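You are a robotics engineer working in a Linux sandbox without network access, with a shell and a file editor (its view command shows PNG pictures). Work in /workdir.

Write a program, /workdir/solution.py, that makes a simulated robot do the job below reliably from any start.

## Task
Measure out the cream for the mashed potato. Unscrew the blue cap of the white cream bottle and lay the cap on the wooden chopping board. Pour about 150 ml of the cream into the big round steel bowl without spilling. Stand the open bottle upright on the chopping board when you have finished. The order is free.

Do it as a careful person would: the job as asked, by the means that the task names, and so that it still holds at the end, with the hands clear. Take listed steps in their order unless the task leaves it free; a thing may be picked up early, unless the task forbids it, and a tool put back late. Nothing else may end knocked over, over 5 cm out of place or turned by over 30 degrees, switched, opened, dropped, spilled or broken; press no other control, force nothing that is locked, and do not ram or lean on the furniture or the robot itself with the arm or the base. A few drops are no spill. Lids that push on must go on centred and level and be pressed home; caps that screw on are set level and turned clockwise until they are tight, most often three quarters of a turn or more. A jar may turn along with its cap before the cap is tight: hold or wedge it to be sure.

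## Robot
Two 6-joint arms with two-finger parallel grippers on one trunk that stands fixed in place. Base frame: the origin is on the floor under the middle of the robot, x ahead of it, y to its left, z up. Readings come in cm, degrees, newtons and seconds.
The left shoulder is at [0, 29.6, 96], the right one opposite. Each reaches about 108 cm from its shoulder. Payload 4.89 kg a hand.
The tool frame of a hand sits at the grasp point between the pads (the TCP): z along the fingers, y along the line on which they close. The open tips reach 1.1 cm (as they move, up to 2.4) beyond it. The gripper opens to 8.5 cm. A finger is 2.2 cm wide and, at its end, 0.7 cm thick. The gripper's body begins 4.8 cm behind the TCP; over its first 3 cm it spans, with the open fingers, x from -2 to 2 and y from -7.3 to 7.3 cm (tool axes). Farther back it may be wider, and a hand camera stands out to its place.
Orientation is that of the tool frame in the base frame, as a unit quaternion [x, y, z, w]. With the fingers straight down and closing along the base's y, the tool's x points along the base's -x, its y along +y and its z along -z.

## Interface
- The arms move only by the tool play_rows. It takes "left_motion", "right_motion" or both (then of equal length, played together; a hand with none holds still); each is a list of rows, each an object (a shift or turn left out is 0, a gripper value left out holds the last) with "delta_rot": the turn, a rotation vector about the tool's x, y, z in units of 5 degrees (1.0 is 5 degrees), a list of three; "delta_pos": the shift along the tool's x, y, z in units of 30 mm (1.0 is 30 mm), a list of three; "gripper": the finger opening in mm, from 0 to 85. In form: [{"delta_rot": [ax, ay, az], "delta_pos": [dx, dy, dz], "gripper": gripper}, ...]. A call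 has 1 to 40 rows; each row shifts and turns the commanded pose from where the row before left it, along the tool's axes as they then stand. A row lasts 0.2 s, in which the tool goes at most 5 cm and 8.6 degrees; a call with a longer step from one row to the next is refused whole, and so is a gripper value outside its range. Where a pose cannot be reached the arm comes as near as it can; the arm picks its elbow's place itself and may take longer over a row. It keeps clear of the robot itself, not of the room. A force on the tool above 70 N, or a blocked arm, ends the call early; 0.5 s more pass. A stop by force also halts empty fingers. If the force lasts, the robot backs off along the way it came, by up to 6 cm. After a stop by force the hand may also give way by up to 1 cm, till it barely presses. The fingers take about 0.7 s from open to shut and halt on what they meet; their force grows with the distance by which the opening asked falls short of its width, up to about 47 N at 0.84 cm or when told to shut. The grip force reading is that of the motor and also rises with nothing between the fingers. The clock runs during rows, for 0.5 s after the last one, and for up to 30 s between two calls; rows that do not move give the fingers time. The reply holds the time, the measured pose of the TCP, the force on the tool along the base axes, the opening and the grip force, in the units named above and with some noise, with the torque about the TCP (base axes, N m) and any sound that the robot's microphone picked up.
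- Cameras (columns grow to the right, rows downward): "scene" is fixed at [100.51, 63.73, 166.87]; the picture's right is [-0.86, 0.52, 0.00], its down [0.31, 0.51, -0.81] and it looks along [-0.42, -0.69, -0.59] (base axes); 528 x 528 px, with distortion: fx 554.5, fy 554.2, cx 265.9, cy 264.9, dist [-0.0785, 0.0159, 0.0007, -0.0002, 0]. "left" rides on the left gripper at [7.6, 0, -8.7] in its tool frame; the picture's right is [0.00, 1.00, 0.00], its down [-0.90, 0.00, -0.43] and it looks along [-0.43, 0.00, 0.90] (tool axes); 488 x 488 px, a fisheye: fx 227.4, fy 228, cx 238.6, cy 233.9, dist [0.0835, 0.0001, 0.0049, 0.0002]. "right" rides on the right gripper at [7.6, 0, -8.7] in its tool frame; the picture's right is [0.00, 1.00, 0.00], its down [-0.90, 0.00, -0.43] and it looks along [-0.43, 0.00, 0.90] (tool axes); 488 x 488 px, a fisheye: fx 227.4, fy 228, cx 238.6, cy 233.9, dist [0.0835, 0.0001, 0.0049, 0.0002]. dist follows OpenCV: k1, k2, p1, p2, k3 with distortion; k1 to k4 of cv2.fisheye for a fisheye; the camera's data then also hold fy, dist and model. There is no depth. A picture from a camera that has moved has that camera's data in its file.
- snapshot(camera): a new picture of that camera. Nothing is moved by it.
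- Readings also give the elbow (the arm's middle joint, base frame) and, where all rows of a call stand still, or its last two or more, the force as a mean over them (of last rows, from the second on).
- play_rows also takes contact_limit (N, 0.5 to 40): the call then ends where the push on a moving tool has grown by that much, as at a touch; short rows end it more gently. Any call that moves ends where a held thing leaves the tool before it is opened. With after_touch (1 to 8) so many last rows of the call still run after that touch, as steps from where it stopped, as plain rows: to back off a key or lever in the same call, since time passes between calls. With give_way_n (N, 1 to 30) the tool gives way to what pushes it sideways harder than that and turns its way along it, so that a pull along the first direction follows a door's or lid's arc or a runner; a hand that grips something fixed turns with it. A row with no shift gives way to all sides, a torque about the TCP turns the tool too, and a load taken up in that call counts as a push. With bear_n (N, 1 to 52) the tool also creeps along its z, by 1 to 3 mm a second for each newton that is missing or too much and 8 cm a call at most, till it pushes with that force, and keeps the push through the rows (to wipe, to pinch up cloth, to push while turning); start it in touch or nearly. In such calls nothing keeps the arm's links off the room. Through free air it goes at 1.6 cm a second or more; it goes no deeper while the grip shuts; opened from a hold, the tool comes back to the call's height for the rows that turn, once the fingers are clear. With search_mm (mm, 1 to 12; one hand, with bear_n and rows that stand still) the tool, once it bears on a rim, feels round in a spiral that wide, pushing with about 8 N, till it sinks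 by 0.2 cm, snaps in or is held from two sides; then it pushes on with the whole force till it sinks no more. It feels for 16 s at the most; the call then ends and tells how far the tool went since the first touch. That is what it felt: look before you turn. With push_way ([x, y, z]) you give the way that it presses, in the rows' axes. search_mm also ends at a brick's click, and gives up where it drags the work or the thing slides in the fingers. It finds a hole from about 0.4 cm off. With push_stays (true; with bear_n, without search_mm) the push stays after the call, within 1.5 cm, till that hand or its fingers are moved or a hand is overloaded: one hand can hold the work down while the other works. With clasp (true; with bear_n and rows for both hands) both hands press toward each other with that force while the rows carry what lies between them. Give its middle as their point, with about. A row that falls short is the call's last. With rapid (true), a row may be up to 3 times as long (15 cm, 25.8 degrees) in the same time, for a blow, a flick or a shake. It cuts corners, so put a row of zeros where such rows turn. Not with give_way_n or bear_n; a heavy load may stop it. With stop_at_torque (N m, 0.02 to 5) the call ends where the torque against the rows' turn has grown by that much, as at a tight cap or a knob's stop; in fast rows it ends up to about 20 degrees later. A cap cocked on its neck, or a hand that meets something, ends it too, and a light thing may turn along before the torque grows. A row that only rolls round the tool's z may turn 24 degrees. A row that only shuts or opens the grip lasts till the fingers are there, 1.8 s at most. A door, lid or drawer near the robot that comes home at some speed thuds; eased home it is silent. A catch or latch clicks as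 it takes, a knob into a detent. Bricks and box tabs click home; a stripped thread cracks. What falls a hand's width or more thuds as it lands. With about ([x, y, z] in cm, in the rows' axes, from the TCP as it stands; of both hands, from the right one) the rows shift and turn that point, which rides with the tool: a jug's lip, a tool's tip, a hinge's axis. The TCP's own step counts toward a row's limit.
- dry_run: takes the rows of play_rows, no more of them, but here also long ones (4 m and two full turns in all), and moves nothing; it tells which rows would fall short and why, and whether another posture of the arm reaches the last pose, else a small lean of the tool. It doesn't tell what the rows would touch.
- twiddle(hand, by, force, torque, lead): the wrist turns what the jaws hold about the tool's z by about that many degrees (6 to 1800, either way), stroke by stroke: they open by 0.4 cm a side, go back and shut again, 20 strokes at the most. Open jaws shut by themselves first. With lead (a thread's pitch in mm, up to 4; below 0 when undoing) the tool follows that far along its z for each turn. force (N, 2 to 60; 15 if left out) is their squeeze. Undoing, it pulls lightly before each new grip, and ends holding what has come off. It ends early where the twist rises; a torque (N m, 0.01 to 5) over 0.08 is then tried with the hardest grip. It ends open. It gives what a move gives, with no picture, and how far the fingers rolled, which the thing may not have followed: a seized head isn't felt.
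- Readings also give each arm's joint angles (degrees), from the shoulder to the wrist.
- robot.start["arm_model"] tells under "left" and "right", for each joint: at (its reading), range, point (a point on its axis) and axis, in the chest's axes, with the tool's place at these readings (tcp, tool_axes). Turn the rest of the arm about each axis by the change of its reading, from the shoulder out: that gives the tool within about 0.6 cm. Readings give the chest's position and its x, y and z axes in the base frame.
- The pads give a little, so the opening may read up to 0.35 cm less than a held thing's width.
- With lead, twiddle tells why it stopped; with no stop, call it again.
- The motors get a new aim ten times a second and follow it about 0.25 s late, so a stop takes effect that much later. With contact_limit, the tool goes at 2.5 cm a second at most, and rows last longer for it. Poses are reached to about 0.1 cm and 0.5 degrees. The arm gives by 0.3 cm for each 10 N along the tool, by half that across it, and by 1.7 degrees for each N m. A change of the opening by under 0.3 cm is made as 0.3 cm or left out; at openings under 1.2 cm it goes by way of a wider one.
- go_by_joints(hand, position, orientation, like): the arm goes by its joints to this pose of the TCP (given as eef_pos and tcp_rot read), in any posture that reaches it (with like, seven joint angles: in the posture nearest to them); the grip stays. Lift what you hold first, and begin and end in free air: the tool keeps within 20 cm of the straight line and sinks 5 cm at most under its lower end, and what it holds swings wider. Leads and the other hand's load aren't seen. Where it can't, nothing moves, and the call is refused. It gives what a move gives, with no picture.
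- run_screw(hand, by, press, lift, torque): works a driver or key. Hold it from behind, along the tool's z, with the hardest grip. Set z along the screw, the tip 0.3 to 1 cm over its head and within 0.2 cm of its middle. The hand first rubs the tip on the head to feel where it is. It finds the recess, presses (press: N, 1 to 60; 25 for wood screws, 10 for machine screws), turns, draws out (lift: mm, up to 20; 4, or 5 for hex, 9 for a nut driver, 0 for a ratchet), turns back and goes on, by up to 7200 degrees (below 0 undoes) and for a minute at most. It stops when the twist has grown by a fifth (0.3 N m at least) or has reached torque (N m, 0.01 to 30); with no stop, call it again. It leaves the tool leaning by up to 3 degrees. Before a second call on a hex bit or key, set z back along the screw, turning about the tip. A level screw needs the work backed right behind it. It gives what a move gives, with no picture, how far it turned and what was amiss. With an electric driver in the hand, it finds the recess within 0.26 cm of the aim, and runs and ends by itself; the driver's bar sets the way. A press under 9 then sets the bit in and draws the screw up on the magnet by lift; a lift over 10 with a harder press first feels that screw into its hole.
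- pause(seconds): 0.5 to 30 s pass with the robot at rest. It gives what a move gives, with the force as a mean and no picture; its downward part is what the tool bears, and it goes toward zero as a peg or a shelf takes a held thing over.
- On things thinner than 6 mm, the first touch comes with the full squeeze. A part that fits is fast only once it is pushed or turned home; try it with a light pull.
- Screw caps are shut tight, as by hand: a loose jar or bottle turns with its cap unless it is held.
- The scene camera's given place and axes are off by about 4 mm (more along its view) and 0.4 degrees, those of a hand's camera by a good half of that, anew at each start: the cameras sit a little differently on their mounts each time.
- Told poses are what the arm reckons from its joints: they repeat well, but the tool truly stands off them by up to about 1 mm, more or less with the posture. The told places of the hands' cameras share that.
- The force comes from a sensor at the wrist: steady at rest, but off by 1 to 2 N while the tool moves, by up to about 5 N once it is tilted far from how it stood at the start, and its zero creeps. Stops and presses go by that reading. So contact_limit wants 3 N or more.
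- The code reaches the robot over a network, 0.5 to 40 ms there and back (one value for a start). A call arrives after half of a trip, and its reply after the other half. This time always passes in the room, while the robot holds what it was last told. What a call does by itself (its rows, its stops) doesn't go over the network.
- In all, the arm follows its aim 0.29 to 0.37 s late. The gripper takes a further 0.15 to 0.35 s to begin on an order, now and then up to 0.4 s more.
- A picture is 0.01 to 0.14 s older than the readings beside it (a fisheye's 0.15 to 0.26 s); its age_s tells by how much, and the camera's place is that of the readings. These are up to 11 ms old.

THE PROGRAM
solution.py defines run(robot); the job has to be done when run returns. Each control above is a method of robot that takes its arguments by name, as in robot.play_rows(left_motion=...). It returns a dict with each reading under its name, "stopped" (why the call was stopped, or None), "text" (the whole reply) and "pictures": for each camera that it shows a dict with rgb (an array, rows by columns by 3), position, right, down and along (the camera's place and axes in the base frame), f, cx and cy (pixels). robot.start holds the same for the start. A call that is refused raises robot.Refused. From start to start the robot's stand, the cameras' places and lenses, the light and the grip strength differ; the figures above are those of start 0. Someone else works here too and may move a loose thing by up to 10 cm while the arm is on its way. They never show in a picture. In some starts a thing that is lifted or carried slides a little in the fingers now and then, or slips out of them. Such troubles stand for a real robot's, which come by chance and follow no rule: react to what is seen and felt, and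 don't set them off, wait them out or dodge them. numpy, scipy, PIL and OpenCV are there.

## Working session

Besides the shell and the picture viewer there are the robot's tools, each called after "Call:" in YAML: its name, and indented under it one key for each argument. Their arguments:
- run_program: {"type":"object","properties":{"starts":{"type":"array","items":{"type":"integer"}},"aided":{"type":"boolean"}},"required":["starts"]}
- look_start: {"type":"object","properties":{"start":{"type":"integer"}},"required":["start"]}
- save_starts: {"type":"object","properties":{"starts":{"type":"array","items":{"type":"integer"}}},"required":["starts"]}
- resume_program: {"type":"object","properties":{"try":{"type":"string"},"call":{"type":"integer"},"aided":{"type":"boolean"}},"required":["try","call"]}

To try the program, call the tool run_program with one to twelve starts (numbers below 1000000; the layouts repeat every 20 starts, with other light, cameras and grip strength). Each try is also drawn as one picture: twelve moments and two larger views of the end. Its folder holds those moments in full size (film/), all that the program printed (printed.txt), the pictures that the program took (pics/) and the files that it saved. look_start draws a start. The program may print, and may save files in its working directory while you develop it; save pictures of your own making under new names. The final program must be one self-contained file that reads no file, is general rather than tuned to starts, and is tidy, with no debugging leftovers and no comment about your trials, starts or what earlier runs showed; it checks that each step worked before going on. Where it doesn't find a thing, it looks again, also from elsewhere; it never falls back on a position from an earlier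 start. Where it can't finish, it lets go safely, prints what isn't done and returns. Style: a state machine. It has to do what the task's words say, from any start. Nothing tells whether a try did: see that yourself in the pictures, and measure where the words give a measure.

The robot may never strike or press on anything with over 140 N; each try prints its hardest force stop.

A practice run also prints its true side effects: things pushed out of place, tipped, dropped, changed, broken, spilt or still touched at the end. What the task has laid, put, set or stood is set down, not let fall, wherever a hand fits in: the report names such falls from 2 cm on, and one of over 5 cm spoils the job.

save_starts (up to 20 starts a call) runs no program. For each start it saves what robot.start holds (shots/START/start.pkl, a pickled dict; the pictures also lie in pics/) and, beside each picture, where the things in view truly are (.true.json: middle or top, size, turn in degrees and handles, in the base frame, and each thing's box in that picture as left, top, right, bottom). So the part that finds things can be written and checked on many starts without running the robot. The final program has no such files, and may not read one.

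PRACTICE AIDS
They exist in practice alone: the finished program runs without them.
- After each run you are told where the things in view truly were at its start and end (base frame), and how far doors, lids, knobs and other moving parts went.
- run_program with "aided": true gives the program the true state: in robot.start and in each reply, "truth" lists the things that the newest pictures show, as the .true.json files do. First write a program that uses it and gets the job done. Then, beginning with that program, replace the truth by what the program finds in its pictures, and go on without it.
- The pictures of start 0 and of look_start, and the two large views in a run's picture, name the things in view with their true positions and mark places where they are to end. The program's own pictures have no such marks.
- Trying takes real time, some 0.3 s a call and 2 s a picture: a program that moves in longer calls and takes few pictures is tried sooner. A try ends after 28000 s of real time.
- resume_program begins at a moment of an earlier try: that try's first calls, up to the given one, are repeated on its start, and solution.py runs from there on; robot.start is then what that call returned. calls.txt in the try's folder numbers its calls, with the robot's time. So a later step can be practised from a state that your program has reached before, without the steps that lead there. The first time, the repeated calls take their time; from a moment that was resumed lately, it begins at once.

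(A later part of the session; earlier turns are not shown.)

```bash
cd /workdir && ls dev && wc -l dev/*.py && cat dev/head.py && cat dev/vis.py
```

```text
base.py
build.py
cache.py
crop.py
data.py
e1.py
e2.py
e3.py
e4.py
ed.py
faults.py
faults2.py
faults3.py
final.py
flow.pkl
flow.py
head.py
hooks.py
job.py
k2.py
kin.py
load.py
mc.py
mock.py
mont.py
p1.py
p2.py
slide.py
summ.py
t1.py
t2.py
t3.py
t4.py
t5.py
v1.py
vis.py
vis_old.py
    52 dev/base.py
     9 dev/build.py
    13 dev/cache.py
    11 dev/crop.py
    24 dev/data.py
    32 dev/e1.py
    33 dev/e2.py
    33 dev/e3.py
    54 dev/e4.py
     7 dev/ed.py
    51 dev/faults.py
    23 dev/faults2.py
    28 dev/faults3.py
  1057 dev/final.py
    45 dev/flow.py
     7 dev/head.py
    76 dev/hooks.py
   711 dev/job.py
    18 dev/k2.py
    43 dev/kin.py
     5 dev/load.py
    35 dev/mc.py
    32 dev/mock.py
    10 dev/mont.py
    16 dev/p1.py
    12 dev/p2.py
    12 dev/slide.py
    20 dev/summ.py
    14 dev/t1.py
    25 dev/t2.py
    28 dev/t3.py
    13 dev/t4.py
    42 dev/t5.py
  1041 dev/v1.py
   339 dev/vis.py
   334 dev/vis_old.py
  4305 total
"""Unscrew the cream bottle, pour about 150 ml into the steel bowl, and leave cap and bottle on the board.

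The left hand holds the bottle from the side. The right hand works the cap, and its camera gauges
the cream by the width of the pool in the bowl. Lengths are in cm and angles in degrees, in the base frame.
"""
from collections import Counter

import cv2
import numpy as np
from scipy.ndimage import gaussian_filter1d, map_coordinates
from scipy.optimize import least_squares, minimize
from scipy.signal import fftconvolve
from scipy.spatial.transform import Rotation

# Sizes of the things (cm).
BOTTLE_HEIGHT, BOTTLE_RADIUS, NECK_RADIUS = 17.4, 3.45, 2.55
SHOULDER_HEIGHTS = (12.7, 15.2)
CAP_RADIUS, CAP_HEIGHT, CAPPED_HEIGHT = 3.15, 1.4, 17.7
BOWL_RADIUS, BOWL_HEIGHT = 14.7, 11.8
BOARD_LENGTH, BOARD_WIDTH, BOARD_HEIGHT = 43.6, 31.5, 3.3
MILL_RADIUS, MILL_HEIGHT = 2.7, 14.6
UP = np.array([0.0, 0.0, 1.0])


def circle(count):
    angle = np.arange(count) * 2 * np.pi / count
    return np.stack([np.cos(angle), np.sin(angle), np.zeros(count)], axis=1)


class View:
    """A picture with its camera's model."""

    def __init__(self, picture):
        self.rgb = np.asarray(picture["rgb"], np.float32)
        self.position = np.array(picture["position"], float)
        self.axes = np.array([picture["right"], picture["down"], picture["along"]], float)
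        self.focal = np.array([picture["f"], picture.get("fy", picture["f"])], float)
        self.centre = np.array([picture["cx"], picture["cy"]], float)
        self.dist = np.array(picture.get("dist", np.zeros(5)), float)
        self.fisheye = picture.get("model") == "fisheye"

    def project(self, points):
        local = (np.asarray(points, float) - self.position) @ self.axes.T
        xy, depth = local[..., :2], local[..., 2]
        k = self.dist
        if self.fisheye:
            off = np.maximum(np.linalg.norm(xy, axis=-1), 1e-9)
            angle = np.arctan2(off, depth)
            a2 = angle ** 2
            bent = angle * (1 + a2 * (k[0] + a2 * (k[1] + a2 * (k[2] + a2 * k[3]))))
            flat = xy * (bent / off)[..., None]
        else:
            x, y = np.moveaxis(xy / np.maximum(depth, 1e-3)[..., None], -1, 0)
            r2 = np.minimum(x * x + y * y, 2.0)
            gain = 1 + r2 * (k[0] + r2 * (k[1] + r2 * k[4]))
            flat = np.stack([x * gain + 2 * k[2] * x * y + k[3] * (r2 + 2 * x * x),
                             y * gain + 2 * k[3] * x * y + k[2] * (r2 + 2 * y * y)], axis=-1)
        return flat * self.focal + self.centre

    def rays(self, pixels):
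        matrix = np.array([[self.focal[0], 0, self.centre[0]], [0, self.focal[1], self.centre[1]], [0, 0, 1]])
        undo = cv2.fisheye.undistortPoints if self.fisheye else cv2.undistortPoints
        flat = undo(np.asarray(pixels, float).reshape(-1, 1, 2), matrix, self.dist).reshape(-1, 2)
        ways = np.c_[flat, np.ones(len(flat))] @ self.axes
        return ways / np.linalg.norm(ways, axis=1, keepdims=True)

    def sample(self, points, image=None):
        """The picture's values at a 2-D array of points, and which of these lie in view."""
        pixels = self.project(points).astype(np.float32)
        height, width = self.rgb.shape[:2]
        seen = (pixels > 2).all(-1) & (pixels < [width - 3, height - 3]).all(-1)
        if self.fisheye:
            seen &= np.linalg.norm(pixels - self.centre, axis=-1) < 1.15 * self.focal[0]
        values = cv2.remap(self.rgb if image is None else image, pixels, None, cv2.INTER_LINEAR,
                           borderMode=cv2.BORDER_REPLICATE)
        return values, seen


def level_grid(centre, reach, height, step):
    """Points of a level square: rows run along x, columns along y."""
    offsets = np.arange(-reach, reach + step / 2, step)
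    x, y = np.meshgrid(centre[0] + offsets, centre[1] + offsets, indexing="ij")
    return np.stack([x, y, np.full_like(x, height)], axis=-1)


# ---- the cap

DIRECTIONS = circle(24)[:, :2]
CAP_EDGES = np.vstack([CAP_RADIUS * circle(48), CAP_RADIUS * circle(48) - CAP_HEIGHT * UP])


def deep_blue(view):
    red, green, blue = np.moveaxis(cv2.GaussianBlur(view.rgb, (0, 0), 0.7), -1, 0)
    return ((blue > 1.36 * np.maximum(red, green) + 5) & (green < 1.6 * red + 12)).astype(np.uint8)


def blue_outlines(view):
    """How far each deep blue patch reaches in each of DIRECTIONS."""
    mask = cv2.morphologyEx(deep_blue(view), cv2.MORPH_CLOSE, np.ones((3, 3), np.uint8))
    mask = cv2.morphologyEx(mask, cv2.MORPH_OPEN, np.ones((3, 3), np.uint8))
    outlines = []
    for contour in cv2.findContours(mask, cv2.RETR_EXTERNAL, cv2.CHAIN_APPROX_NONE)[0]:
        area = cv2.contourArea(contour)
        if area > 60 and area > 0.7 * cv2.contourArea(cv2.convexHull(contour)):
            outlines.append((contour[:, 0] @ DIRECTIONS.T).max(0))
    return outlines


def outline_gap(view, outline, top):
    """The gap (cm) between an outline and that of a level cap whose top's middle is at `top`."""
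    reach = (view.project(top + CAP_EDGES) @ DIRECTIONS.T).max(0)
    return (reach - outline) * np.linalg.norm(top - view.position) / view.focal[0]


def fit_cap(sights, guess):
    fit = least_squares(lambda top: np.concatenate([outline_gap(v, o, top) for v, o in sights]),
                        guess, loss="soft_l1", f_scale=0.15, max_nfev=30)
    return fit.x, float(np.sqrt(np.mean(fit.fun ** 2)))


def cap_candidates(view):
    """(misfit, top, outline) of each blue patch that has the cap's shape, placed by its size."""
    found = []
    for outline in blue_outlines(view):
        middle = 2 * outline @ DIRECTIONS / len(DIRECTIONS)
        width = (outline[:12] + outline[12:]).max()
        distance = 2 * CAP_RADIUS * view.focal[0] / width
        top, misfit = fit_cap([(view, outline)], view.position + distance * view.rays(middle)[0])
        found.append((misfit, top, outline))
    return sorted(found, key=lambda item: item[0])


def locate_cap(views, allowed, near=None):
    """The middle of the cap's top from all views that agree on it, or None."""
    found = [(misfit, top, view, outline) for view in views for misfit, top, outline in cap_candidates(view)
             if misfit < 0.3 and allowed(top)]
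    best = None
    for misfit, top, view, outline in found:
        sights = [(view, outline)]
        for other in views:
            if other is view:
                continue
            matches = [candidate[2:] for candidate in found if candidate[2] is other]
            misfits = [fit_cap([sights[0], match], top)[1] for match in matches]
            if matches and min(misfits) < 0.7:
                sights.append(matches[np.argmin(misfits)])
        rank = misfit - len(sights) + (0 if near is None else 0.01 * np.linalg.norm(top - near))
        if best is None or rank < best[0]:
            best = (rank, sights, top)
    return None if best is None else fit_cap(best[1], best[2])[0]


def cap_share(view, top):
    """How much of the outline of a cap at `top` is filled with its blue."""
    outline = np.zeros(view.rgb.shape[:2], np.uint8)
    cv2.fillConvexPoly(outline, cv2.convexHull(view.project(top + CAP_EDGES).astype(np.int32)), 1)
    return (outline & deep_blue(view)).sum() / max(outline.sum(), 1)


# ---- edges: the open bottle, the bowl's rim, the mills

def edge_field(image, blur, floor):
    """Edges as complex numbers: size 0 to 1, angle twice that of the edge's normal (from rows to columns)."""
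    smooth = cv2.GaussianBlur(np.log(image + 25), (0, 0), blur)
    slope = (cv2.Sobel(smooth, cv2.CV_32F, 0, 1) + 1j * cv2.Sobel(smooth, cv2.CV_32F, 1, 0)) / 8
    return (slope ** 2).mean(-1) / ((np.abs(slope) ** 2).mean(-1) + floor ** 2)


# Straight edges of an open finger's pad in the tool frame; the other finger mirrors them.
PAD_EDGES = np.array([[(-1.12, 4.3, -2.04), (-1.12, 4.3, 0.46)], [(1.08, 5.2, -0.24), (1.08, 4.84, 0.66)],
                      [(1.08, 4.35, 0.8), (1.08, 4.87, 0.78)], [(0.58, 4.28, 1.11), (-0.52, 4.28, 1.11)]])


def mount_error(view, tcp, axes):
    """How far a hand's camera truly sits from its told place (tool axes), seen from its own open pads."""
    edges = np.vstack([PAD_EDGES, PAD_EDGES * [1, -1, 1]])
    points = edges[:, :1] + np.linspace(0, 1, 8)[:, None] * (edges[:, 1:] - edges[:, :1])
    field = edge_field(view.rgb, 1.0, 0.08)

    def scores(errors):
        pixels = view.project(tcp + (points - errors[:, None, None]) @ axes.T)
        tangent = np.gradient(pixels[..., 1] + 1j * pixels[..., 0], axis=2)
        values = map_coordinates(field, [pixels[..., 1], pixels[..., 0]], order=1)
        return -(values * np.exp(-2j * np.angle(tangent))).real.mean((1, 2))

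    ticks = np.arange(-8, 9) * 0.1
    errors = np.stack(np.meshgrid(ticks, ticks, ticks), axis=-1).reshape(-1, 3)
    first = errors[np.argmax(scores(errors))]
    fit = minimize(lambda error: -scores(error[None])[0], first, method="Nelder-Mead",
                   options={"initial_simplex": first + np.vstack([np.zeros(3), 0.05 * np.eye(3)]), "xatol": 0.005})
    return fit.x, -fit.fun


def bottle_outline(view, feet):
    """Pixel curves (left side, right side, mouth) of the upper part of open bottles upright on `feet`."""
    heights = np.r_[np.linspace(8.5, 12.2, 8), np.linspace(12.7, BOTTLE_HEIGHT, 16)]
    radii = np.interp(heights, SHOULDER_HEIGHTS, (BOTTLE_RADIUS, NECK_RADIUS))
    toward = view.position - feet
    facing = np.arctan2(toward[:, 1], toward[:, 0])[:, None]
    graze = np.arccos(np.minimum(radii / np.linalg.norm(toward[:, :2], axis=1)[:, None], 0.99))
    sweep = np.linspace(-1.0, 1.0, 18)
    curves = []
    for angle, radius, height in ((facing - graze, radii, heights), (facing + graze, radii, heights),
                                  (facing + sweep, NECK_RADIUS, BOTTLE_HEIGHT)):
        offsets = np.stack([radius * np.cos(angle), radius * np.sin(angle), height + 0 * angle], axis=-1)
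        curves.append(view.project(feet[:, None] + offsets))
    return curves


def fit_bottle(view, guess, axes, reach):
    """The foot of the open bottle, searched within `reach` along `axes` from a guess, and its score (0 to 1)."""
    foot, score = np.array(guess, float), 0.0
    scale = view.focal[0] / np.linalg.norm((foot - view.position)[:2])
    step = max(0.25, (np.prod(np.maximum(reach, 0.3)) * 8 / 6000) ** (1 / 3))
    for span, step in ((np.array(reach, float), step), (1.5 * step * np.ones(3), 0.3 * step)):
        field = edge_field(view.rgb, float(np.clip(0.35 * step * scale, 1.0, 3.0)), 0.006)
        ticks = [np.arange(-int(s / step), int(s / step) + 1) * step for s in span]
        feet = foot + np.stack(np.meshgrid(*ticks), axis=-1).reshape(-1, 3) @ np.asarray(axes)
        scores = []
        for curve in bottle_outline(view, feet):
            tangent = np.gradient(curve[..., 1] + 1j * curve[..., 0], axis=1)
            column, row = np.moveaxis(np.clip(np.rint(curve).astype(int), 0, np.array(field.shape[::-1]) - 1), -1, 0)
            scores.append(-(field[row, column] * np.exp(-2j * np.angle(tangent))).real.mean(1))
        scores = np.mean(scores, axis=0)
        foot, score = feet[np.argmax(scores)], float(scores.max())
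    return foot, score


def ring_scores(view, grid, radii):
    """For each point of a level grid: how well edges run round it at these radii (0 to 1)."""
    step = grid[1, 0, 0] - grid[0, 0, 0]
    image, seen = view.sample(grid)
    half = int(max(radii) / step) + 3
    offsets = np.arange(-half, half + 1) * step
    place = offsets[:, None] + 1j * offsets[None, :]
    ring = sum(np.exp(-0.5 * ((np.abs(place) - radius) / (0.7 * step)) ** 2) for radius in radii)
    kernel = ring * np.exp(-2j * np.angle(place)) / ring.sum()
    return fftconvolve(seen * edge_field(image, 1.0, 0.02), kernel, mode="same").real


def find_bowl(view, around, reach, counter):
    """The middle of the bowl's rim and its score (0 to 1)."""
    grid = level_grid(around, reach + BOWL_RADIUS, counter + BOWL_HEIGHT, 0.3)
    score = ring_scores(view, grid, [BOWL_RADIUS - 0.1, BOWL_RADIUS - 1.1])
    best = np.unravel_index(np.argmax(score), score.shape)
    return grid[best], float(score[best])


def fit_rim(view, rim):
    """The rim's middle in all three axes, from its outer edge; None if too little of that is seen."""
    ways = circle(120)
    radii = np.arange(BOWL_RADIUS - 0.55, BOWL_RADIUS + 0.8, 0.03)
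    for _ in range(3):
        values, seen = view.sample(rim + radii[None, :, None] * ways[:, None, :])
        fall = -gaussian_filter1d(values.mean(-1), 2.5, axis=1, order=1, mode="nearest")
        at = np.argmax(fall, axis=1)
        good = seen.all(1) & (at > 1) & (at < len(radii) - 2) & (fall.max(1) > 0.8)
        if good.sum() < 40:
            return None
        rays = view.rays(view.project(rim + radii[at, None][good] * ways[good]))

        def gaps(middle):
            points = view.position + rays * ((middle[2] - view.position[2]) / rays[:, 2:])
            return np.linalg.norm(points - middle, axis=1) - BOWL_RADIUS

        fit = least_squares(gaps, rim, loss="cauchy", f_scale=0.06)
        rim = fit.x
    return rim if (np.abs(fit.fun) < 0.15).sum() >= 35 else None


def find_mills(view, bottle, counter):
    """The middles of the mills' round tops near the bottle."""
    grid = level_grid(bottle, 30, counter + MILL_HEIGHT, 0.2)
    score = ring_scores(view, grid, [MILL_RADIUS - 0.1])
    score[np.linalg.norm(grid[..., :2] - bottle[:2], axis=-1) < BOTTLE_RADIUS + MILL_RADIUS - 1] = 0
    mills = []
    while score.max() > 0.6 and len(mills) < 4:
        mills.append(grid[np.unravel_index(np.argmax(score), score.shape)])
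        score[np.linalg.norm(grid - mills[-1], axis=-1) < 2 * MILL_RADIUS - 0.5] = 0
    return mills


# ---- the board

def wood_likeness(view):
    """0 to 1 for each pixel: how much more orange it is than the grey things in the picture."""
    red, green, blue = np.moveaxis(cv2.GaussianBlur(view.rgb, (0, 0), 1.0) + 12, -1, 0)
    warmth = np.log(red / blue)
    grey = np.percentile(warmth[green > np.percentile(green, 60)], 25)
    return (np.clip((warmth - grey - 0.15) / 0.25, 0, 1) * (green > 0.9 * blue)).astype(np.float32)


def find_board(view, around, reach, counter):
    """The middle of the board's top, the way of its length (to the left), and its score (0 to 1)."""
    step = 0.5
    grid = level_grid(around, reach + 30, counter + BOARD_HEIGHT, step)
    wood, seen = view.sample(grid, wood_likeness(view))
    evidence = (wood - 0.35) * seen
    offsets = np.arange(-60, 61) * step
    x, y = np.meshgrid(offsets, offsets, indexing="ij")
    best = None
    for turn in np.radians(np.arange(0, 180, 3)):
        along, across = x * np.cos(turn) + y * np.sin(turn), y * np.cos(turn) - x * np.sin(turn)
        shape = ((np.abs(along) < BOARD_LENGTH / 2) & (np.abs(across) < BOARD_WIDTH / 2)).astype(np.float32)
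        score = cv2.filter2D(evidence, -1, shape / (0.65 * shape.sum()), borderType=cv2.BORDER_CONSTANT)
        if best is None or score.max() > best[2]:
            best = (grid[np.unravel_index(np.argmax(score), score.shape)],
                    np.array([np.cos(turn), np.sin(turn), 0.0]), float(score.max()))
    return best


# ---- the cream in the bowl

POOL_DEPTH = 10.2       # of the pool's surface under the rim
# The bowl's shape: the radius of a pool at rest, and the ml in it.
POOL_RADII = (5.4, 6.35, 7.35, 7.8, 8.0, 8.2, 8.4, 8.7, 9.4, 10.3)
POOL_VOLUMES = (20, 42, 83, 113, 135, 159, 183, 222, 320, 480)


def sharp_falls(view, middle, radii, ways):
    """How sharply the brightness falls outward (per cm) along each way; smooth glare on steel gives nothing."""
    values = np.log(view.sample(middle + radii[None, :, None] * ways[:, None, :])[0] + 10).mean(-1)
    values = gaussian_filter1d(values, 2.0, axis=0, mode="wrap")
    step = radii[1] - radii[0]
    fine, coarse = (gaussian_filter1d(values, width / step, axis=1, order=1, mode="nearest") for width in (0.1, 0.36))
    return (coarse - fine) / step


def fit_pool(view, rim):
    """The radius of the round pool of cream, and its score (0 to 1)."""
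    step = 0.04
    ways, radii = circle(360), np.arange(1.0, 12.5, step)
    falls, ways = sharp_falls(view, rim - POOL_DEPTH * UP, radii, ways)[::4], ways[::4, :2]
    evidence = np.tanh(falls / 0.12)
    sizes = np.flatnonzero((radii > 4.5) & (radii < POOL_RADII[-1]))
    ticks = np.arange(-15, 16) * 0.1
    score, pool = -1.0, None
    for shift in np.stack(np.meshgrid(ticks, ticks), axis=-1).reshape(-1, 2):
        columns = sizes + np.rint(ways @ shift / step).astype(int)[:, None]
        scores = np.take_along_axis(evidence, columns, axis=1).mean(0)
        if scores.max() > score:
            score, pool = float(scores.max()), np.r_[radii[sizes[np.argmax(scores)]], shift]
    terms = np.c_[np.ones(len(ways)), ways]
    near = np.abs(radii - (terms @ pool)[:, None]) < 0.4
    edge = radii[np.argmax(np.where(near, falls, -np.inf), axis=1)]
    return float(least_squares(lambda guess: terms @ guess - edge, pool, loss="soft_l1", f_scale=0.1).x[0]), score
```

```bash
cd /workdir && sed -n 1,330p dev/job.py
```

```text
# ---- moving

OPEN, SHUT = 85, 0
TIP_REACH = 1.8         # of the finger tips beyond the TCP while they hold the cap
# Balls (x, y, z in the tool frame, radius) that cover a hand and its way in, from the side or from above.
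SIDE_BALLS = np.array([(0, y, z, 1.2) for y in (-4.5, 4.5) for z in (0.5, -2)]
                      + [(0, y, z, 2.3) for y in (-5, 5) for z in range(-5, -24, -3)]
                      + [(0, 0, z, 6) for z in range(-14, -40, -4)], float)
DOWN_BALLS = np.array([(0, y, z, radius) for y in (-5.2, 5.2) for z, radius in ((0, 1.3), (-6, 2.1), (-12, 2.1))]
                      + [(7.6, 0, -9, 2.5), (7.6, 0, -14, 2.5), (0, 0, -10, 3.8), (0, 0, -16, 4.2)], float)


class Trouble(Exception):
    """The job can't be carried on."""


class Slip(Exception):
    """What a hand held has left its fingers, or is no longer where it was in them."""

    def __init__(self, hand):
        super().__init__(f"The {hand} hand's load has slipped.")
        self.hand = hand


def side_axes(azimuth, pitch=0.0):
    """The tool's axes (columns) when it points along this azimuth, pitched down, with its camera on top."""
    a, p = np.radians([azimuth, pitch])
    along = np.array([np.cos(a) * np.cos(p), np.sin(a) * np.cos(p), -np.sin(p)])
    closing = np.array([np.sin(a), -np.cos(a), 0.0])
    return np.c_[np.cross(closing, along), closing, along]


def down_axes(yaw=0.0, lean=0.0):
    """The tool's axes when it points down, leaning ahead, with its camera toward the robot at yaw 0."""
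    return side_axes(180 + yaw, 90 + lean)


def at_height(point, height):
    return np.array([point[0], point[1], height])


def level_distance(a, b):
    return np.linalg.norm((a - b)[..., :2], axis=-1)


def clearance(tcp, axes, balls, obstacles):
    """The least gap between a hand's balls and upright round obstacles (middle of the top, radius)."""
    points = tcp + balls[:, :3] @ axes.T
    return min((np.maximum(level_distance(points, top) - radius, points[:, 2] - top[2]) - balls[:, 3]).min()
               for top, radius in obstacles)


class Arms:
    """The robot's two hands and its cameras. A pose is (TCP, axes); a path is a list of poses."""

    def __init__(self, robot):
        self.robot = robot
        self.reading = robot.start
        self.carrying = {}          # the hands with a load, and how wide it was when taken
        self.unsettled = set()
        self.mount_errors = {"left": [], "right": []}
        for hand in self.mount_errors:
            self.view(hand, robot.start["pictures"][hand])

    def call(self, name, **arguments):
        self.reading = getattr(self.robot, name)(**arguments)
        return self.reading["stopped"]

    def pose(self, hand):
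        return (np.array(self.reading[hand + "_eef_pos"]),
                Rotation.from_quat(self.reading[hand + "_tcp_rot"]).as_matrix())

    def width(self, hand):
        return self.reading[hand + "_width"]

    def yaw(self, hand):
        """The yaw of a hand that points down, counted through the wrist's turns."""
        joints = self.reading[hand + "_joint angles"]
        return joints[0] - joints[-1]

    def holds(self, hand):
        return 4.0 < self.width(hand) < 8.0 and self.reading[hand + "_finger_force"] > 8

    def note_load(self, hand):
        self.carrying.pop(hand, None)
        if self.holds(hand):
            self.carrying[hand] = self.width(hand)

    def rows(self, hand, path, step, turn):
        """Rows that ease from pose to pose, by at most `step` cm and `turn` degrees each."""
        tcp, axes = self.pose(hand)
        rows = []
        for goal, goal_axes in path:
            shift = goal - tcp
            rotation = Rotation.from_matrix(axes.T @ goal_axes).as_rotvec(degrees=True)
            count = max(1, int(np.ceil(1.5 * max(np.linalg.norm(shift) / step, np.linalg.norm(rotation) / turn))))
            time = np.linspace(0, 1, count + 1)
            for share in np.diff(time ** 2 * (3 - 2 * time)):
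                rows.append({"delta_pos": (share * shift @ axes / 3).tolist(),
                             "delta_rot": (share * rotation / 5).tolist()})
                axes = axes @ Rotation.from_rotvec(share * rotation, degrees=True).as_matrix()
            tcp = goal
        return rows

    def move(self, hand, path, step=4.8, turn=8.4, **options):
        """Follow a path; returns why the hand was stopped on it, or None."""
        rows = self.rows(hand, path, step, turn)
        self.unsettled.add(hand)
        stopped = None
        while rows and not stopped:
            stopped = self.call("play_rows", **{hand + "_motion": rows[:40]}, **options)
            rows = rows[40:]
        if stopped and hand in self.carrying:
            self.pause(0.5)
        if hand in self.carrying and (not self.holds(hand) or self.width(hand) < self.carrying[hand] - 0.3):
            self.note_load(hand)
            raise Slip(hand)
        return stopped

    def go(self, hand, path, within=1.5, **pace):
        """Follow a path through free air to its end."""
        stopped = self.move(hand, path, **pace)
        if stopped and hand in self.carrying:
            raise Slip(hand)
        if stopped or np.linalg.norm(self.pose(hand)[0] - path[-1][0]) > within:
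            raise Trouble(f"the {hand} hand did not arrive: {stopped or 'out of reach'}")

    def reaches(self, hand, path):
        reply = self.robot.dry_run(**{hand + "_motion": self.rows(hand, path, 20, 30)})
        return hand + " hand would fall short" not in reply

    def touch_down(self, hand, expected):
        """Lower the hand gently till it bears on something; `expected` is the TCP's likely height then."""
        for _ in range(3):
            tcp, axes = self.pose(hand)
            if not self.move(hand, [(at_height(tcp, expected - 4.5), axes)], step=0.6, contact_limit=4):
                raise Trouble(f"the {hand} hand found nothing under it")
            if self.pose(hand)[0][2] < expected + 1.0:
                break

    def grasp(self, hand):
        self.call("play_rows", **{hand + "_motion": [{"gripper": SHUT}]})
        self.note_load(hand)
        return self.holds(hand)

    def release(self, hand):
        self.carrying.pop(hand, None)
        for _ in range(2):
            if self.width(hand) < 8.3:
                self.call("play_rows", **{hand + "_motion": [{"gripper": OPEN}]})

    def put_down(self, hand):
        """Lower what a hand holds till it sinks no further, and open the hand."""
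        while hand in self.carrying:
            tcp, axes = self.pose(hand)
            self.move(hand, [(tcp - 15 * UP, axes)], step=0.6, contact_limit=4)
            if self.pose(hand)[0][2] > tcp[2] - 1:
                break
        self.release(hand)

    def pause(self, seconds):
        self.call("pause", seconds=seconds)
        self.unsettled.clear()

    def look(self, *cameras):
        if self.unsettled.intersection(cameras):
            self.pause(0.5)
        return [self.view(name, self.robot.snapshot(camera=name)["pictures"][name]) for name in cameras]

    def view(self, camera, picture):
        """A picture as a view; a hand camera's place is put right by the sight of its own open fingers."""
        view = View(picture)
        if camera in self.mount_errors:
            tcp, axes = self.pose(camera)
            errors = self.mount_errors[camera]
            if len(errors) < 5 and self.width(camera) > 8.4:
                error, score = mount_error(view, tcp, axes)
                if score > 0.4:
                    errors.append(error)
            if errors:
                view.position += axes @ np.median(errors, axis=0)
        return view


# ---- the job

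TARGET = 150.0          # ml
TOLERANCE = 9.0         # ml short of the target that need no topping up
AFTERFLOW = 14.0        # ml short of the target at which the bottle is tipped back
HEAPING = 0.45          # cm by which a pool that is being poured into is narrower than at rest
ML_PER_DEGREE = 14.0
FIRST_TILT, LAST_TILT = 50.0, 100.0
GRIP_HEIGHT = 7.5       # of the left fingers over the bottle's foot
SLIDE_LIMIT = 1.5       # cm that the bottle may slide before it is taken anew
POUR_AZIMUTH, WATCH_AZIMUTH = -10.0, 75.0
LEFT_SHOULDER = np.array([0.0, 29.6, 96.0])
LEFT_LOOKOUT = (np.array([40.0, 14.0, 128.0]), down_axes())
# The left hand level, its wrist turned over so that the camera rides on top.
LEFT_READY = (np.array([48.0, 8.0, 122.0]), side_axes(-15))
LEFT_READY_JOINTS = [27, 10, 0, 90, 80, -90, 0]
RIGHT_LOOKOUTS = [(np.array(place, float), down_axes(0, lean))
                  for place, lean in (((58, -34, 130), 0), ((66, -20, 132), 10), ((50, -50, 126), 15))]
MOST_VISITS = 6         # to any one state


class Job:
    """A state machine: each state is a method that returns the next one."""

    def __init__(self, robot):
        self.robot = robot
        self.arms = Arms(robot)
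        self.counter = None         # the height of the work top
        self.rim = None             # the middle of the bowl's rim
        self.board = None           # the middle of the board's top and the way of its length
        self.mills = []
        self.foot = None            # where the bottle last stood
        self.hold = None            # the bottle's foot in the left tool's frame
        self.lifted = False
        self.tilt = 0.0
        self.steepest = FIRST_TILT
        self.millilitres = 0.0
        self.capped = True
        self.poured = False
        self.cap_laid = False
        self.bottle_stood = False

    def run(self):
        visits = Counter()
        state = self.survey
        try:
            while state is not None:
                visits[state.__name__] += state != self.plan
                if visits[state.__name__] > MOST_VISITS:
                    raise Trouble(f"the step '{state.__name__}' keeps failing")
                try:
                    state = state()
                except Slip as slip:
                    print(slip)
                    state = self.recover_bottle if slip.hand == "left" else self.plan
        except (Trouble, self.robot.Refused) as trouble:
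            print("Giving up:", trouble)
            self.let_go()
        self.report()

    def report(self):
        steps = {"unscrew the cap": not self.capped, "lay the cap on the board": self.cap_laid,
                 "pour about 150 ml": abs(self.millilitres - TARGET) < 0.2 * TARGET,
                 "stand the open bottle on the board": self.bottle_stood and not self.capped}
        missing = [step for step, done in steps.items() if not done]
        print("Not done: " + "; ".join(missing) + "." if missing else "All done.",
              f"The bowl holds about {self.millilitres:.0f} ml.")

    # -- finding things

    def search(self, name, spot, views=None):
        """What `spot` finds in the pictures; while it finds nothing, the right hand looks from elsewhere."""
        found = spot(views or self.arms.look("right", "scene"))
        for lookout in RIGHT_LOOKOUTS:
            if found is None:
                self.withdraw_right(lookout)
                found = spot(self.arms.look("right", "left", "scene"))
        if found is None:
            raise Trouble(f"{name} is not to be seen")
        return found

    def spot_cap(self, views):
        low, high = (70, 130) if self.counter is None else (self.counter - 3, self.counter + 40)
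        return locate_cap(views, lambda top: 35 < top[0] < 110 and abs(top[1]) < 75 and low < top[2] < high, self.foot)

    def spot_bowl(self, views):
        """The best ring in any view; a fainter one will do where the bowl was last seen."""
        rings = [find_bowl(view, self.foot, 70, self.counter) for view in views]
        rings = [(score + 0.15 * (self.rim is not None and level_distance(rim, self.rim) < 3), rim)
                 for rim, score in rings]
        score, rim = max(rings, key=lambda ring: ring[0])
        return rim if score > 0.45 else None

    def spot_board(self, views):
        *board, score = max((find_board(view, self.foot, 45, self.counter) for view in views),
                            key=lambda found: found[2])
        return board if score > 0.55 else None

    def spot_bottle(self, views):
        """The foot of the standing bottle: by its cap, or by its outline in the left hand's picture."""
        if self.capped:
            top = self.spot_cap(views)
            return None if top is None else top - CAPPED_HEIGHT * UP
        for reach in (2.5, 12.0):
            foot, score = fit_bottle(self.arms.look("left")[0], self.foot, np.eye(3), (reach, reach, 0.5))
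            if score > 0.6:
                return foot
        return None

    def on_board(self, point, margin=0.0):
        middle, along = self.board
        offset = point - middle
        return (abs(offset @ along) < BOARD_LENGTH / 2 - margin
                and abs(offset @ np.cross(along, UP)) < BOARD_WIDTH / 2 - margin)

    def surface_under(self, point):
        return at_height(point, self.counter + BOARD_HEIGHT * self.on_board(point))

    def board_spots(self, *offsets):
        middle, along = self.board
        along = along if along[1] > 0 else -along
        return [middle + left * along + ahead * np.cross(along, UP) for left, ahead in offsets]

    def obstacles(self):
        return [(self.rim, BOWL_RADIUS)] + [(mill, MILL_RADIUS) for mill in self.mills]

    def side_approach(self, foot):
        """The left tool's axes for a bottle at `foot`: about in line with the shoulder, clear of other things."""
        way = foot - LEFT_SHOULDER
        natural = np.degrees(np.arctan2(way[1], way[0])) + 10
        azimuth = max(natural + np.arange(-10, 41, 5), key=lambda angle: -0.02 * abs(angle - natural)
                      + min(1.5, clearance(foot, side_axes(angle), SIDE_BALLS, self.obstacles())))
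        return side_axes(azimuth)

    # -- small deeds

    def withdraw_right(self, lookout=RIGHT_LOOKOUTS[0]):
        """Draw the right hand back along its fingers, and on to a lookout with its wrist unwound."""
        tcp, axes = self.arms.pose("right")
        if self.counter is not None and tcp[2] < self.counter + 28:
            self.arms.go("right", [(tcp + (self.counter + 28 - tcp[2]) / axes[2, 2] * axes[:, 2], axes)], within=5)
        self.arms.go("right", self.unwinding(lookout), within=5)

    def unwinding(self, pose):
```

```bash
cd /workdir && sed -n 330,800p dev/job.py
```

```text
    def unwinding(self, pose):
        """A path for the right hand to a pose with the fingers down that undoes the wrist's turns."""
        yaw = self.arms.yaw("right")
        if abs(yaw) < 140:
            return [pose]
        return [((self.arms.pose("right")[0] + pose[0]) / 2, down_axes(yaw / 2)), pose]

    def look_down_on(self, top):
        self.arms.go("right", self.unwinding((top + [-4, -4, 17], down_axes(0, 10))), within=8)

    def carry_height(self):
        """The left TCP's height at which the bottle passes over the bowl and the mills."""
        return self.counter + MILL_HEIGHT + 2 - self.hold[0]

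    def bottle_slid(self):
        """See where the upright bottle now hangs in the fingers; True if it has slid too far."""
        view = self.arms.look("left")[0]
        tcp, axes = self.arms.pose("left")
        if self.capped:
            top = self.spot_cap([view])
            if top is not None:
                self.hold[0] = top[2] - CAPPED_HEIGHT - tcp[2]
        else:
            foot, score = fit_bottle(view, tcp + axes @ self.hold - 2 * UP, axes.T, (4.0, 0.3, 1.0))
            if score > 0.6:
                self.hold = (foot - tcp) @ axes
        return -self.hold[0] > GRIP_HEIGHT + SLIDE_LIMIT

    def set_bottle_down(self, foot, axes):
        """Stand the upright bottle on `foot` by touch, let go and draw the hand back."""
        arms = self.arms
        goal = foot - axes @ self.hold
        height = arms.pose("left")[0][2]
        arms.go("left", [(at_height(goal, height), axes), (at_height(goal, min(height, goal[2] + 3)), axes)],
                step=3, turn=5)
        arms.touch_down("left", goal[2])
        tcp, axes = arms.pose("left")
        self.foot, self.lifted = at_height(tcp + axes @ self.hold, foot[2]), False
        arms.release("left")
        arms.go("left", [(tcp - 13 * axes[:, 2] + 0.3 * UP, axes)], step=3)

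    def set_cap_down(self):
        """Carry the cap to the board, unwinding the wrist and low once past the bottle; lay it down by touch."""
        arms = self.arms
        spots = self.board_spots((-7, 0), (-11, 0), (7, 0), (11, 0))
        spot = next((spot for spot in spots if level_distance(spot, self.foot) > 14), spots[0])
        tcp, axes = arms.pose("right")
        high, low = max(tcp[2], self.foot[2] + CAPPED_HEIGHT + TIP_REACH + 1), spot[2] + TIP_REACH + 2
        way = at_height(spot - tcp, 0) / max(level_distance(spot, tcp), 16)
        past = tcp + 16 * way
        if (past - self.foot) @ way < 14 or not self.on_board(past, CAP_RADIUS):
            past = spot
        path = [at_height(tcp, high), at_height(past, high), at_height(past, low), at_height(spot, low)]
        turns = Rotation.from_rotvec(np.outer([0, -0.2, -0.4, -0.6], arms.yaw("right") * UP), degrees=True)
        arms.go("right", list(zip(path, turns.as_matrix() @ axes)), step=3.5, within=3)
        arms.touch_down("right", spot[2] + TIP_REACH)
        arms.release("right")
        self.cap_laid = True

    def pour_pose(self, tilt):
        """The left hand's pose that keeps the bottle's lip near the bowl's middle at this tilt."""
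        upright = side_axes(POUR_AZIMUTH)
        axes = upright @ Rotation.from_euler("z", tilt, degrees=True).as_matrix()
        lip = axes @ (self.hold + [BOTTLE_HEIGHT, NECK_RADIUS, 0])
        hang = -(axes @ (self.hold + [0, BOTTLE_RADIUS, 0]))[2]
        return at_height(self.rim - 2.5 * upright[:, 1] - lip, self.counter + BOWL_HEIGHT + max(hang + 3, 9.7)), axes

    def tilt_to(self, tilt, turn=6.0):
        legs = max(1, int(np.ceil(abs(tilt - self.tilt) / 30)))
        path = [self.pour_pose(angle) for angle in np.linspace(self.tilt, tilt, legs + 1)[1:]]
        self.tilt, self.steepest = tilt, max(self.steepest, tilt)
        self.arms.go("left", path, step=3, turn=turn)

    def hold_upright(self):
        """Right the bottle and raise it to where it can be carried."""
        if self.tilt:
            self.tilt_to(0)
        tcp, axes = self.arms.pose("left")
        if tcp[2] < self.carry_height() - 0.3:
            self.arms.go("left", [(at_height(tcp, self.carry_height()), axes)], step=2)

    def stop_flow(self):
        self.tilt_to(self.tilt - 16, turn=8.4)

    def gauge(self, heaping=0.0):
        """The ml in the bowl from the width of the pool in the right hand's picture; None if the bowl has moved."""
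        view = self.arms.look("right")[0]
        if fit_rim(view, self.rim) is None:
            return None
        radius, score = fit_pool(view, self.rim)
        return float(np.interp(radius + heaping, POOL_RADII, POOL_VOLUMES)) if score > 0.3 else 0.0

    def cap_on_bottle(self):
        return cap_share(self.arms.look("left")[0], self.foot + CAPPED_HEIGHT * UP) > 0.2

    def let_go(self):
        """Set down whatever is held and draw the hands clear, as far as that goes."""
        arms = self.arms

        def attempt(deed, *arguments):
            try:
                deed(*arguments)
            except (Trouble, Slip, self.robot.Refused) as trouble:
                print("While letting go:", trouble)

        if "right" in arms.carrying:
            attempt(self.set_cap_down)
        attempt(arms.put_down, "right")
        attempt(self.withdraw_right)
        if "left" in arms.carrying and self.lifted:
            attempt(self.hold_upright)
            attempt(self.set_bottle_down, self.foot, self.side_approach(self.foot))
        attempt(arms.put_down, "left")
        if self.hold is not None:
            attempt(self.clear_left)

    def clear_left(self):
        """Back the open left hand away from the bottle and raise it."""
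        tcp, axes = self.arms.pose("left")
        back = tcp - max(0.0, 13 - (self.foot - tcp) @ axes[:, 2]) * axes[:, 2]
        self.arms.go("left", [(back, axes), (at_height(back, max(back[2], self.counter + 22)), axes)], within=5)

    # -- states

    def survey(self):
        """Find the bottle, the bowl and the board, and bring the left hand level."""
        arms = self.arms
        for hand, lookout in (("right", RIGHT_LOOKOUTS[0]), ("left", LEFT_LOOKOUT)):
            arms.release(hand)
            arms.go(hand, [lookout], within=5)
        views = arms.look("right", "left", "scene")
        self.look_down_on(self.search("the bottle's blue cap", self.spot_cap, views))
        self.foot = self.search("the bottle", self.spot_bottle)
        self.counter = self.foot[2]
        self.rim = self.search("the steel bowl", self.spot_bowl, views)
        self.board = self.search("the chopping board", self.spot_board, views)
        arms.call("go_by_joints", hand="left", position=LEFT_READY[0].tolist(), like=LEFT_READY_JOINTS,
                  orientation=Rotation.from_matrix(LEFT_READY[1]).as_quat().tolist())
        if np.linalg.norm(arms.pose("left")[0] - LEFT_READY[0]) > 3:
            raise Trouble("the left hand did not come level")
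        return self.plan

    def plan(self):
        """Choose the next state from what is held and what is done."""
        if "right" in self.arms.carrying:
            return self.lay_cap
        if "left" not in self.arms.carrying:
            return self.check_cap if self.poured and self.bottle_stood else self.take_bottle
        if self.capped and not self.lifted:
            return self.unscrew
        if self.arms.width("right") < 8.3:
            self.arms.release("right")
        if not self.lifted:
            return self.lift_bottle
        return self.stand_bottle if self.poured or self.capped else self.aim

    def take_bottle(self):
        """Bring the left hand round the bottle, looking again at each stage of the way in, and grip it."""
        arms = self.arms
        self.bottle_stood = False
        if self.capped:
            self.look_down_on(self.foot + CAPPED_HEIGHT * UP)
        views = arms.look("right", "scene")
        self.rim = self.search("the steel bowl", self.spot_bowl, views)
        self.mills = [mill for view in views for mill in find_mills(view, self.foot, self.counter)]
        axes = self.side_approach(self.foot)
        stages = [(13, 0), (7, 0), (0, 0)]
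        if arms.pose("left")[0][2] > self.foot[2] + 15:
            stages.insert(0, (18, 10))
        for back, up in stages:
            arms.go("left", [(self.foot + (GRIP_HEIGHT + up) * UP - back * axes[:, 2], axes)], step=3.5, within=1 + up)
            views = arms.look("right", "left", "scene") if self.capped else arms.look("left")
            aimed, self.foot = self.foot, self.search("the bottle", self.spot_bottle, views)
            if level_distance(self.foot, aimed) > 1.5 + back / 7:
                self.clear_left()
                return self.take_bottle
        if level_distance(self.foot, aimed) > 0.4:
            arms.go("left", [(self.foot + GRIP_HEIGHT * UP, axes)])
        if not self.on_board(self.foot):
            self.counter = self.foot[2]
        tcp, axes = arms.pose("left")
        self.hold = (self.foot - tcp) @ axes * [1, 0, 1]
        if not arms.grasp("left") or arms.width("left") < 2 * BOTTLE_RADIUS - 0.6:
            arms.release("left")
            self.clear_left()
        return self.plan

    def unscrew(self):
        """Turn the cap off with the right hand while the left holds the bottle, and lift it clear."""
        arms = self.arms
        arms.release("right")
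        top = self.foot + CAPPED_HEIGHT * UP
        self.look_down_on(top)
        if not self.cap_on_bottle():
            self.capped = False
            return self.plan
        if not arms.reaches("right", [(top + 6 * UP, down_axes())]):
            return self.lift_bottle
        self.board = self.search("the chopping board", self.spot_board)
        arms.go("right", [(top + 6 * UP, down_axes())])
        seen = locate_cap(arms.look("right", "left"), lambda point: np.linalg.norm(point - top) < 3)
        if seen is None:
            return self.unscrew
        arms.go("right", [(seen + 3 * UP, down_axes())])
        if not arms.move("right", [(seen - 0.2 * UP, down_axes())], step=0.8, contact_limit=6):
            for force in (40, 60):
                if not arms.holds("right"):
                    arms.call("twiddle", hand="right", by=-720, force=force, torque=2.5, lead=-3)
        tcp, axes = arms.pose("right")
        clear = [(at_height(tcp, seen[2] + TIP_REACH + 1.2), axes)]
        if arms.holds("right") and not arms.move("right", clear, step=0.7, contact_limit=10) and arms.holds("right"):
            arms.note_load("right")
            self.capped = False
        else:
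            arms.release("right")
            arms.go("right", [(at_height(tcp, seen[2] + 6), axes)])
        return self.plan

    def lay_cap(self):
        """Lay the held cap on the board."""
        self.set_cap_down()
        self.withdraw_right()
        cap = self.spot_cap(self.arms.look("right", "scene"))
        self.cap_laid = cap is not None and self.on_board(cap, CAP_RADIUS / 2)
        return self.plan

    def lift_bottle(self):
        """Raise the bottle in two stages; if it slides in the fingers, stand it back to take it anew."""
        arms = self.arms
        self.withdraw_right()
        if not self.capped and self.cap_on_bottle():
            self.capped = True
            return self.plan
        tcp, axes = arms.pose("left")
        self.lifted = True
        for goal in (tcp + 2.5 * UP, at_height(tcp - 3 * axes[:, 2], self.carry_height())):
            arms.go("left", [(goal, axes)], step=2)
            if self.bottle_slid():
                self.set_bottle_down(self.foot, axes)
                break
        return self.plan

    def recover_bottle(self):
        """The bottle has slipped: if the fingers still have it, stand it by touch; back off to take it anew."""
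        arms = self.arms
        tcp = arms.pose("left")[0]
        if "left" not in arms.carrying:
            if self.tilt or level_distance(tcp, self.rim) < BOWL_RADIUS:
                raise Trouble("the bottle fell over the bowl")
        elif tcp[2] > self.surface_under(tcp)[2] + BOTTLE_HEIGHT + 1:
            self.hold[0] = -BOTTLE_HEIGHT       # the lowest that it can hang
            if level_distance(tcp, self.foot) > 4:
                self.hold_upright()
            above = at_height(self.foot, arms.pose("left")[0][2])
            arms.go("left", [(above, self.side_approach(self.foot))], step=3, turn=5)
        arms.put_down("left")
        self.foot, self.lifted = self.surface_under(arms.pose("left")[0]), False
        self.clear_left()
        return self.take_bottle

    def aim(self):
        """Bring the upright bottle over the bowl, and the right hand's camera to where it sees into it."""
        arms = self.arms
        self.hold_upright()
        self.withdraw_right()
        self.rim = self.search("the steel bowl", self.spot_bowl)
        tcp, axes = self.pour_pose(0)
        arms.go("left", [(at_height(tcp, self.carry_height()), axes)], step=3, turn=5)
        if self.bottle_slid() and -self.hold[0] > GRIP_HEIGHT + 2 * SLIDE_LIMIT:
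            self.hold_upright()
            self.set_bottle_down(self.foot, self.side_approach(self.foot))
            return self.plan
        way = side_axes(WATCH_AZIMUTH)[:, 2]
        arms.go("right", [(self.rim - 30 * way + 17 * UP, side_axes(WATCH_AZIMUTH, 60)),
                          (self.rim - 11 * way + 10.5 * UP, side_axes(WATCH_AZIMUTH, 45))], within=10)
        view = arms.look("right")[0]
        rim = fit_rim(view, find_bowl(view, self.rim, 12, self.counter)[0])
        if rim is None or np.linalg.norm(rim - self.rim) > 4:
            return self.aim
        self.rim = rim
        return self.measure if self.millilitres else self.pour

    def pour(self):
        """Tip the bottle in steps that shrink as the pool nears its mark, then tip it back to stop the flow."""
        self.tilt_to(max(FIRST_TILT, self.steepest - 4))
        while True:
            level = self.gauge(HEAPING)
            self.millilitres = level or self.millilitres
            if level is None or level >= TARGET - AFTERFLOW or self.tilt >= LAST_TILT:
                break
            step = np.clip(0.2 * (TARGET - self.millilitres) / ML_PER_DEGREE, 0.6, 2.0)
            self.tilt_to(self.tilt + (step if self.millilitres else 2.5))
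        self.stop_flow()
        return self.aim if level is None else self.measure

    def top_up(self):
        """Add a dash, by a short dip a little past the steepest tilt so far."""
        self.tilt_to(self.steepest + 0.5 * (TARGET - self.millilitres) / ML_PER_DEGREE)
        self.arms.pause(0.6)
        self.stop_flow()
        return self.measure

    def measure(self):
        """Gauge the pool at rest; pour on if it is short."""
        levels = []
        for seconds in (1.5, 0.5, 0.5):
            self.arms.pause(seconds)
            levels.append(self.gauge())
        if None in levels:
            return self.aim
        self.millilitres = float(np.median(levels))
        short = TARGET - self.millilitres
        if short > TOLERANCE and self.steepest < LAST_TILT:
            return self.pour if short > TARGET / 2 else self.top_up
        self.poured = True
        return self.plan

    def stand_bottle(self):
        """Stand the bottle on a free spot of the board."""
        arms = self.arms
        self.hold_upright()
        self.withdraw_right()
        self.bottle_slid()
        self.hold_upright()
        views = arms.look("right", "scene")
        self.board = self.search("the chopping board", self.spot_board, views)
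        cap = None if self.capped else self.spot_cap(views)
        room = 9 if cap is None or self.on_board(cap, CAP_RADIUS / 2) else 15
        arms.go("right", [RIGHT_LOOKOUTS[-1]], within=5)
        for spot in self.board_spots((5, -2), (10, -5), (12, 3), (2, -7), (0, 3), (-5, -4)):
            axes = self.side_approach(spot)
            goal = spot - axes @ self.hold
            path = [(at_height(goal, self.carry_height()), axes), (goal, axes)]
            if (cap is None or level_distance(cap, spot) > room) and arms.reaches("left", path):
                arms.go("left", path[:1], step=3, turn=5)
                self.bottle_slid()
                self.set_bottle_down(spot, axes)
                return self.check_bottle
        raise Trouble("no free spot of the board is in reach")

    def check_bottle(self):
        """See that the bottle stands on the board, and draw the left hand clear."""
        self.foot = self.search("the standing bottle", self.spot_bottle)
        self.clear_left()
        self.arms.go("left", [LEFT_READY], within=5)
        self.withdraw_right()
        self.board = self.search("the chopping board", self.spot_board)
        self.bottle_stood = self.on_board(self.foot, BOTTLE_RADIUS)
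        return self.plan

    def check_cap(self):
        """See that the cap lies on the board; that ends the job."""
        self.withdraw_right()
        self.cap_laid = self.on_board(self.search("the cap", self.spot_cap), CAP_RADIUS / 2)
        return None if self.cap_laid else self.fetch_cap

    def fetch_cap(self):
        """Pick the cap up from where it fell, with the hand turned and leaning clear of what stands near."""
        arms = self.arms
        arms.release("right")
        self.look_down_on(at_height(self.search("the cap", self.spot_cap), self.counter + 12))
        cap = self.search("the cap", self.spot_cap)
        obstacles = self.obstacles() + [(self.foot + BOTTLE_HEIGHT * UP, BOTTLE_RADIUS)]
        for axes in (down_axes(yaw, lean) for lean in (0, 20, -20) for yaw in (0, 30, -30, 60, -60, 90, -90)):
            path = [(cap - back * axes[:, 2], axes) for back in (25, 8)]
            if clearance(cap, axes, DOWN_BALLS, obstacles) > 0.1 and arms.reaches("right", path):
                break
        else:
            raise Trouble("the cap lies where the hand doesn't fit")
        arms.go("right", path)
        cap = self.search("the cap", self.spot_cap, arms.look("right"))
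        arms.go("right", [(cap + 2 * UP - axes[:, 2], axes)])
        arms.touch_down("right", cap[2])
        arms.go("right", [(arms.pose("right")[0] + 0.9 * UP, axes)])
        if not arms.grasp("right"):
            arms.release("right")
            self.withdraw_right()
        return self.plan


def run(robot):
    Job(robot).run()
```

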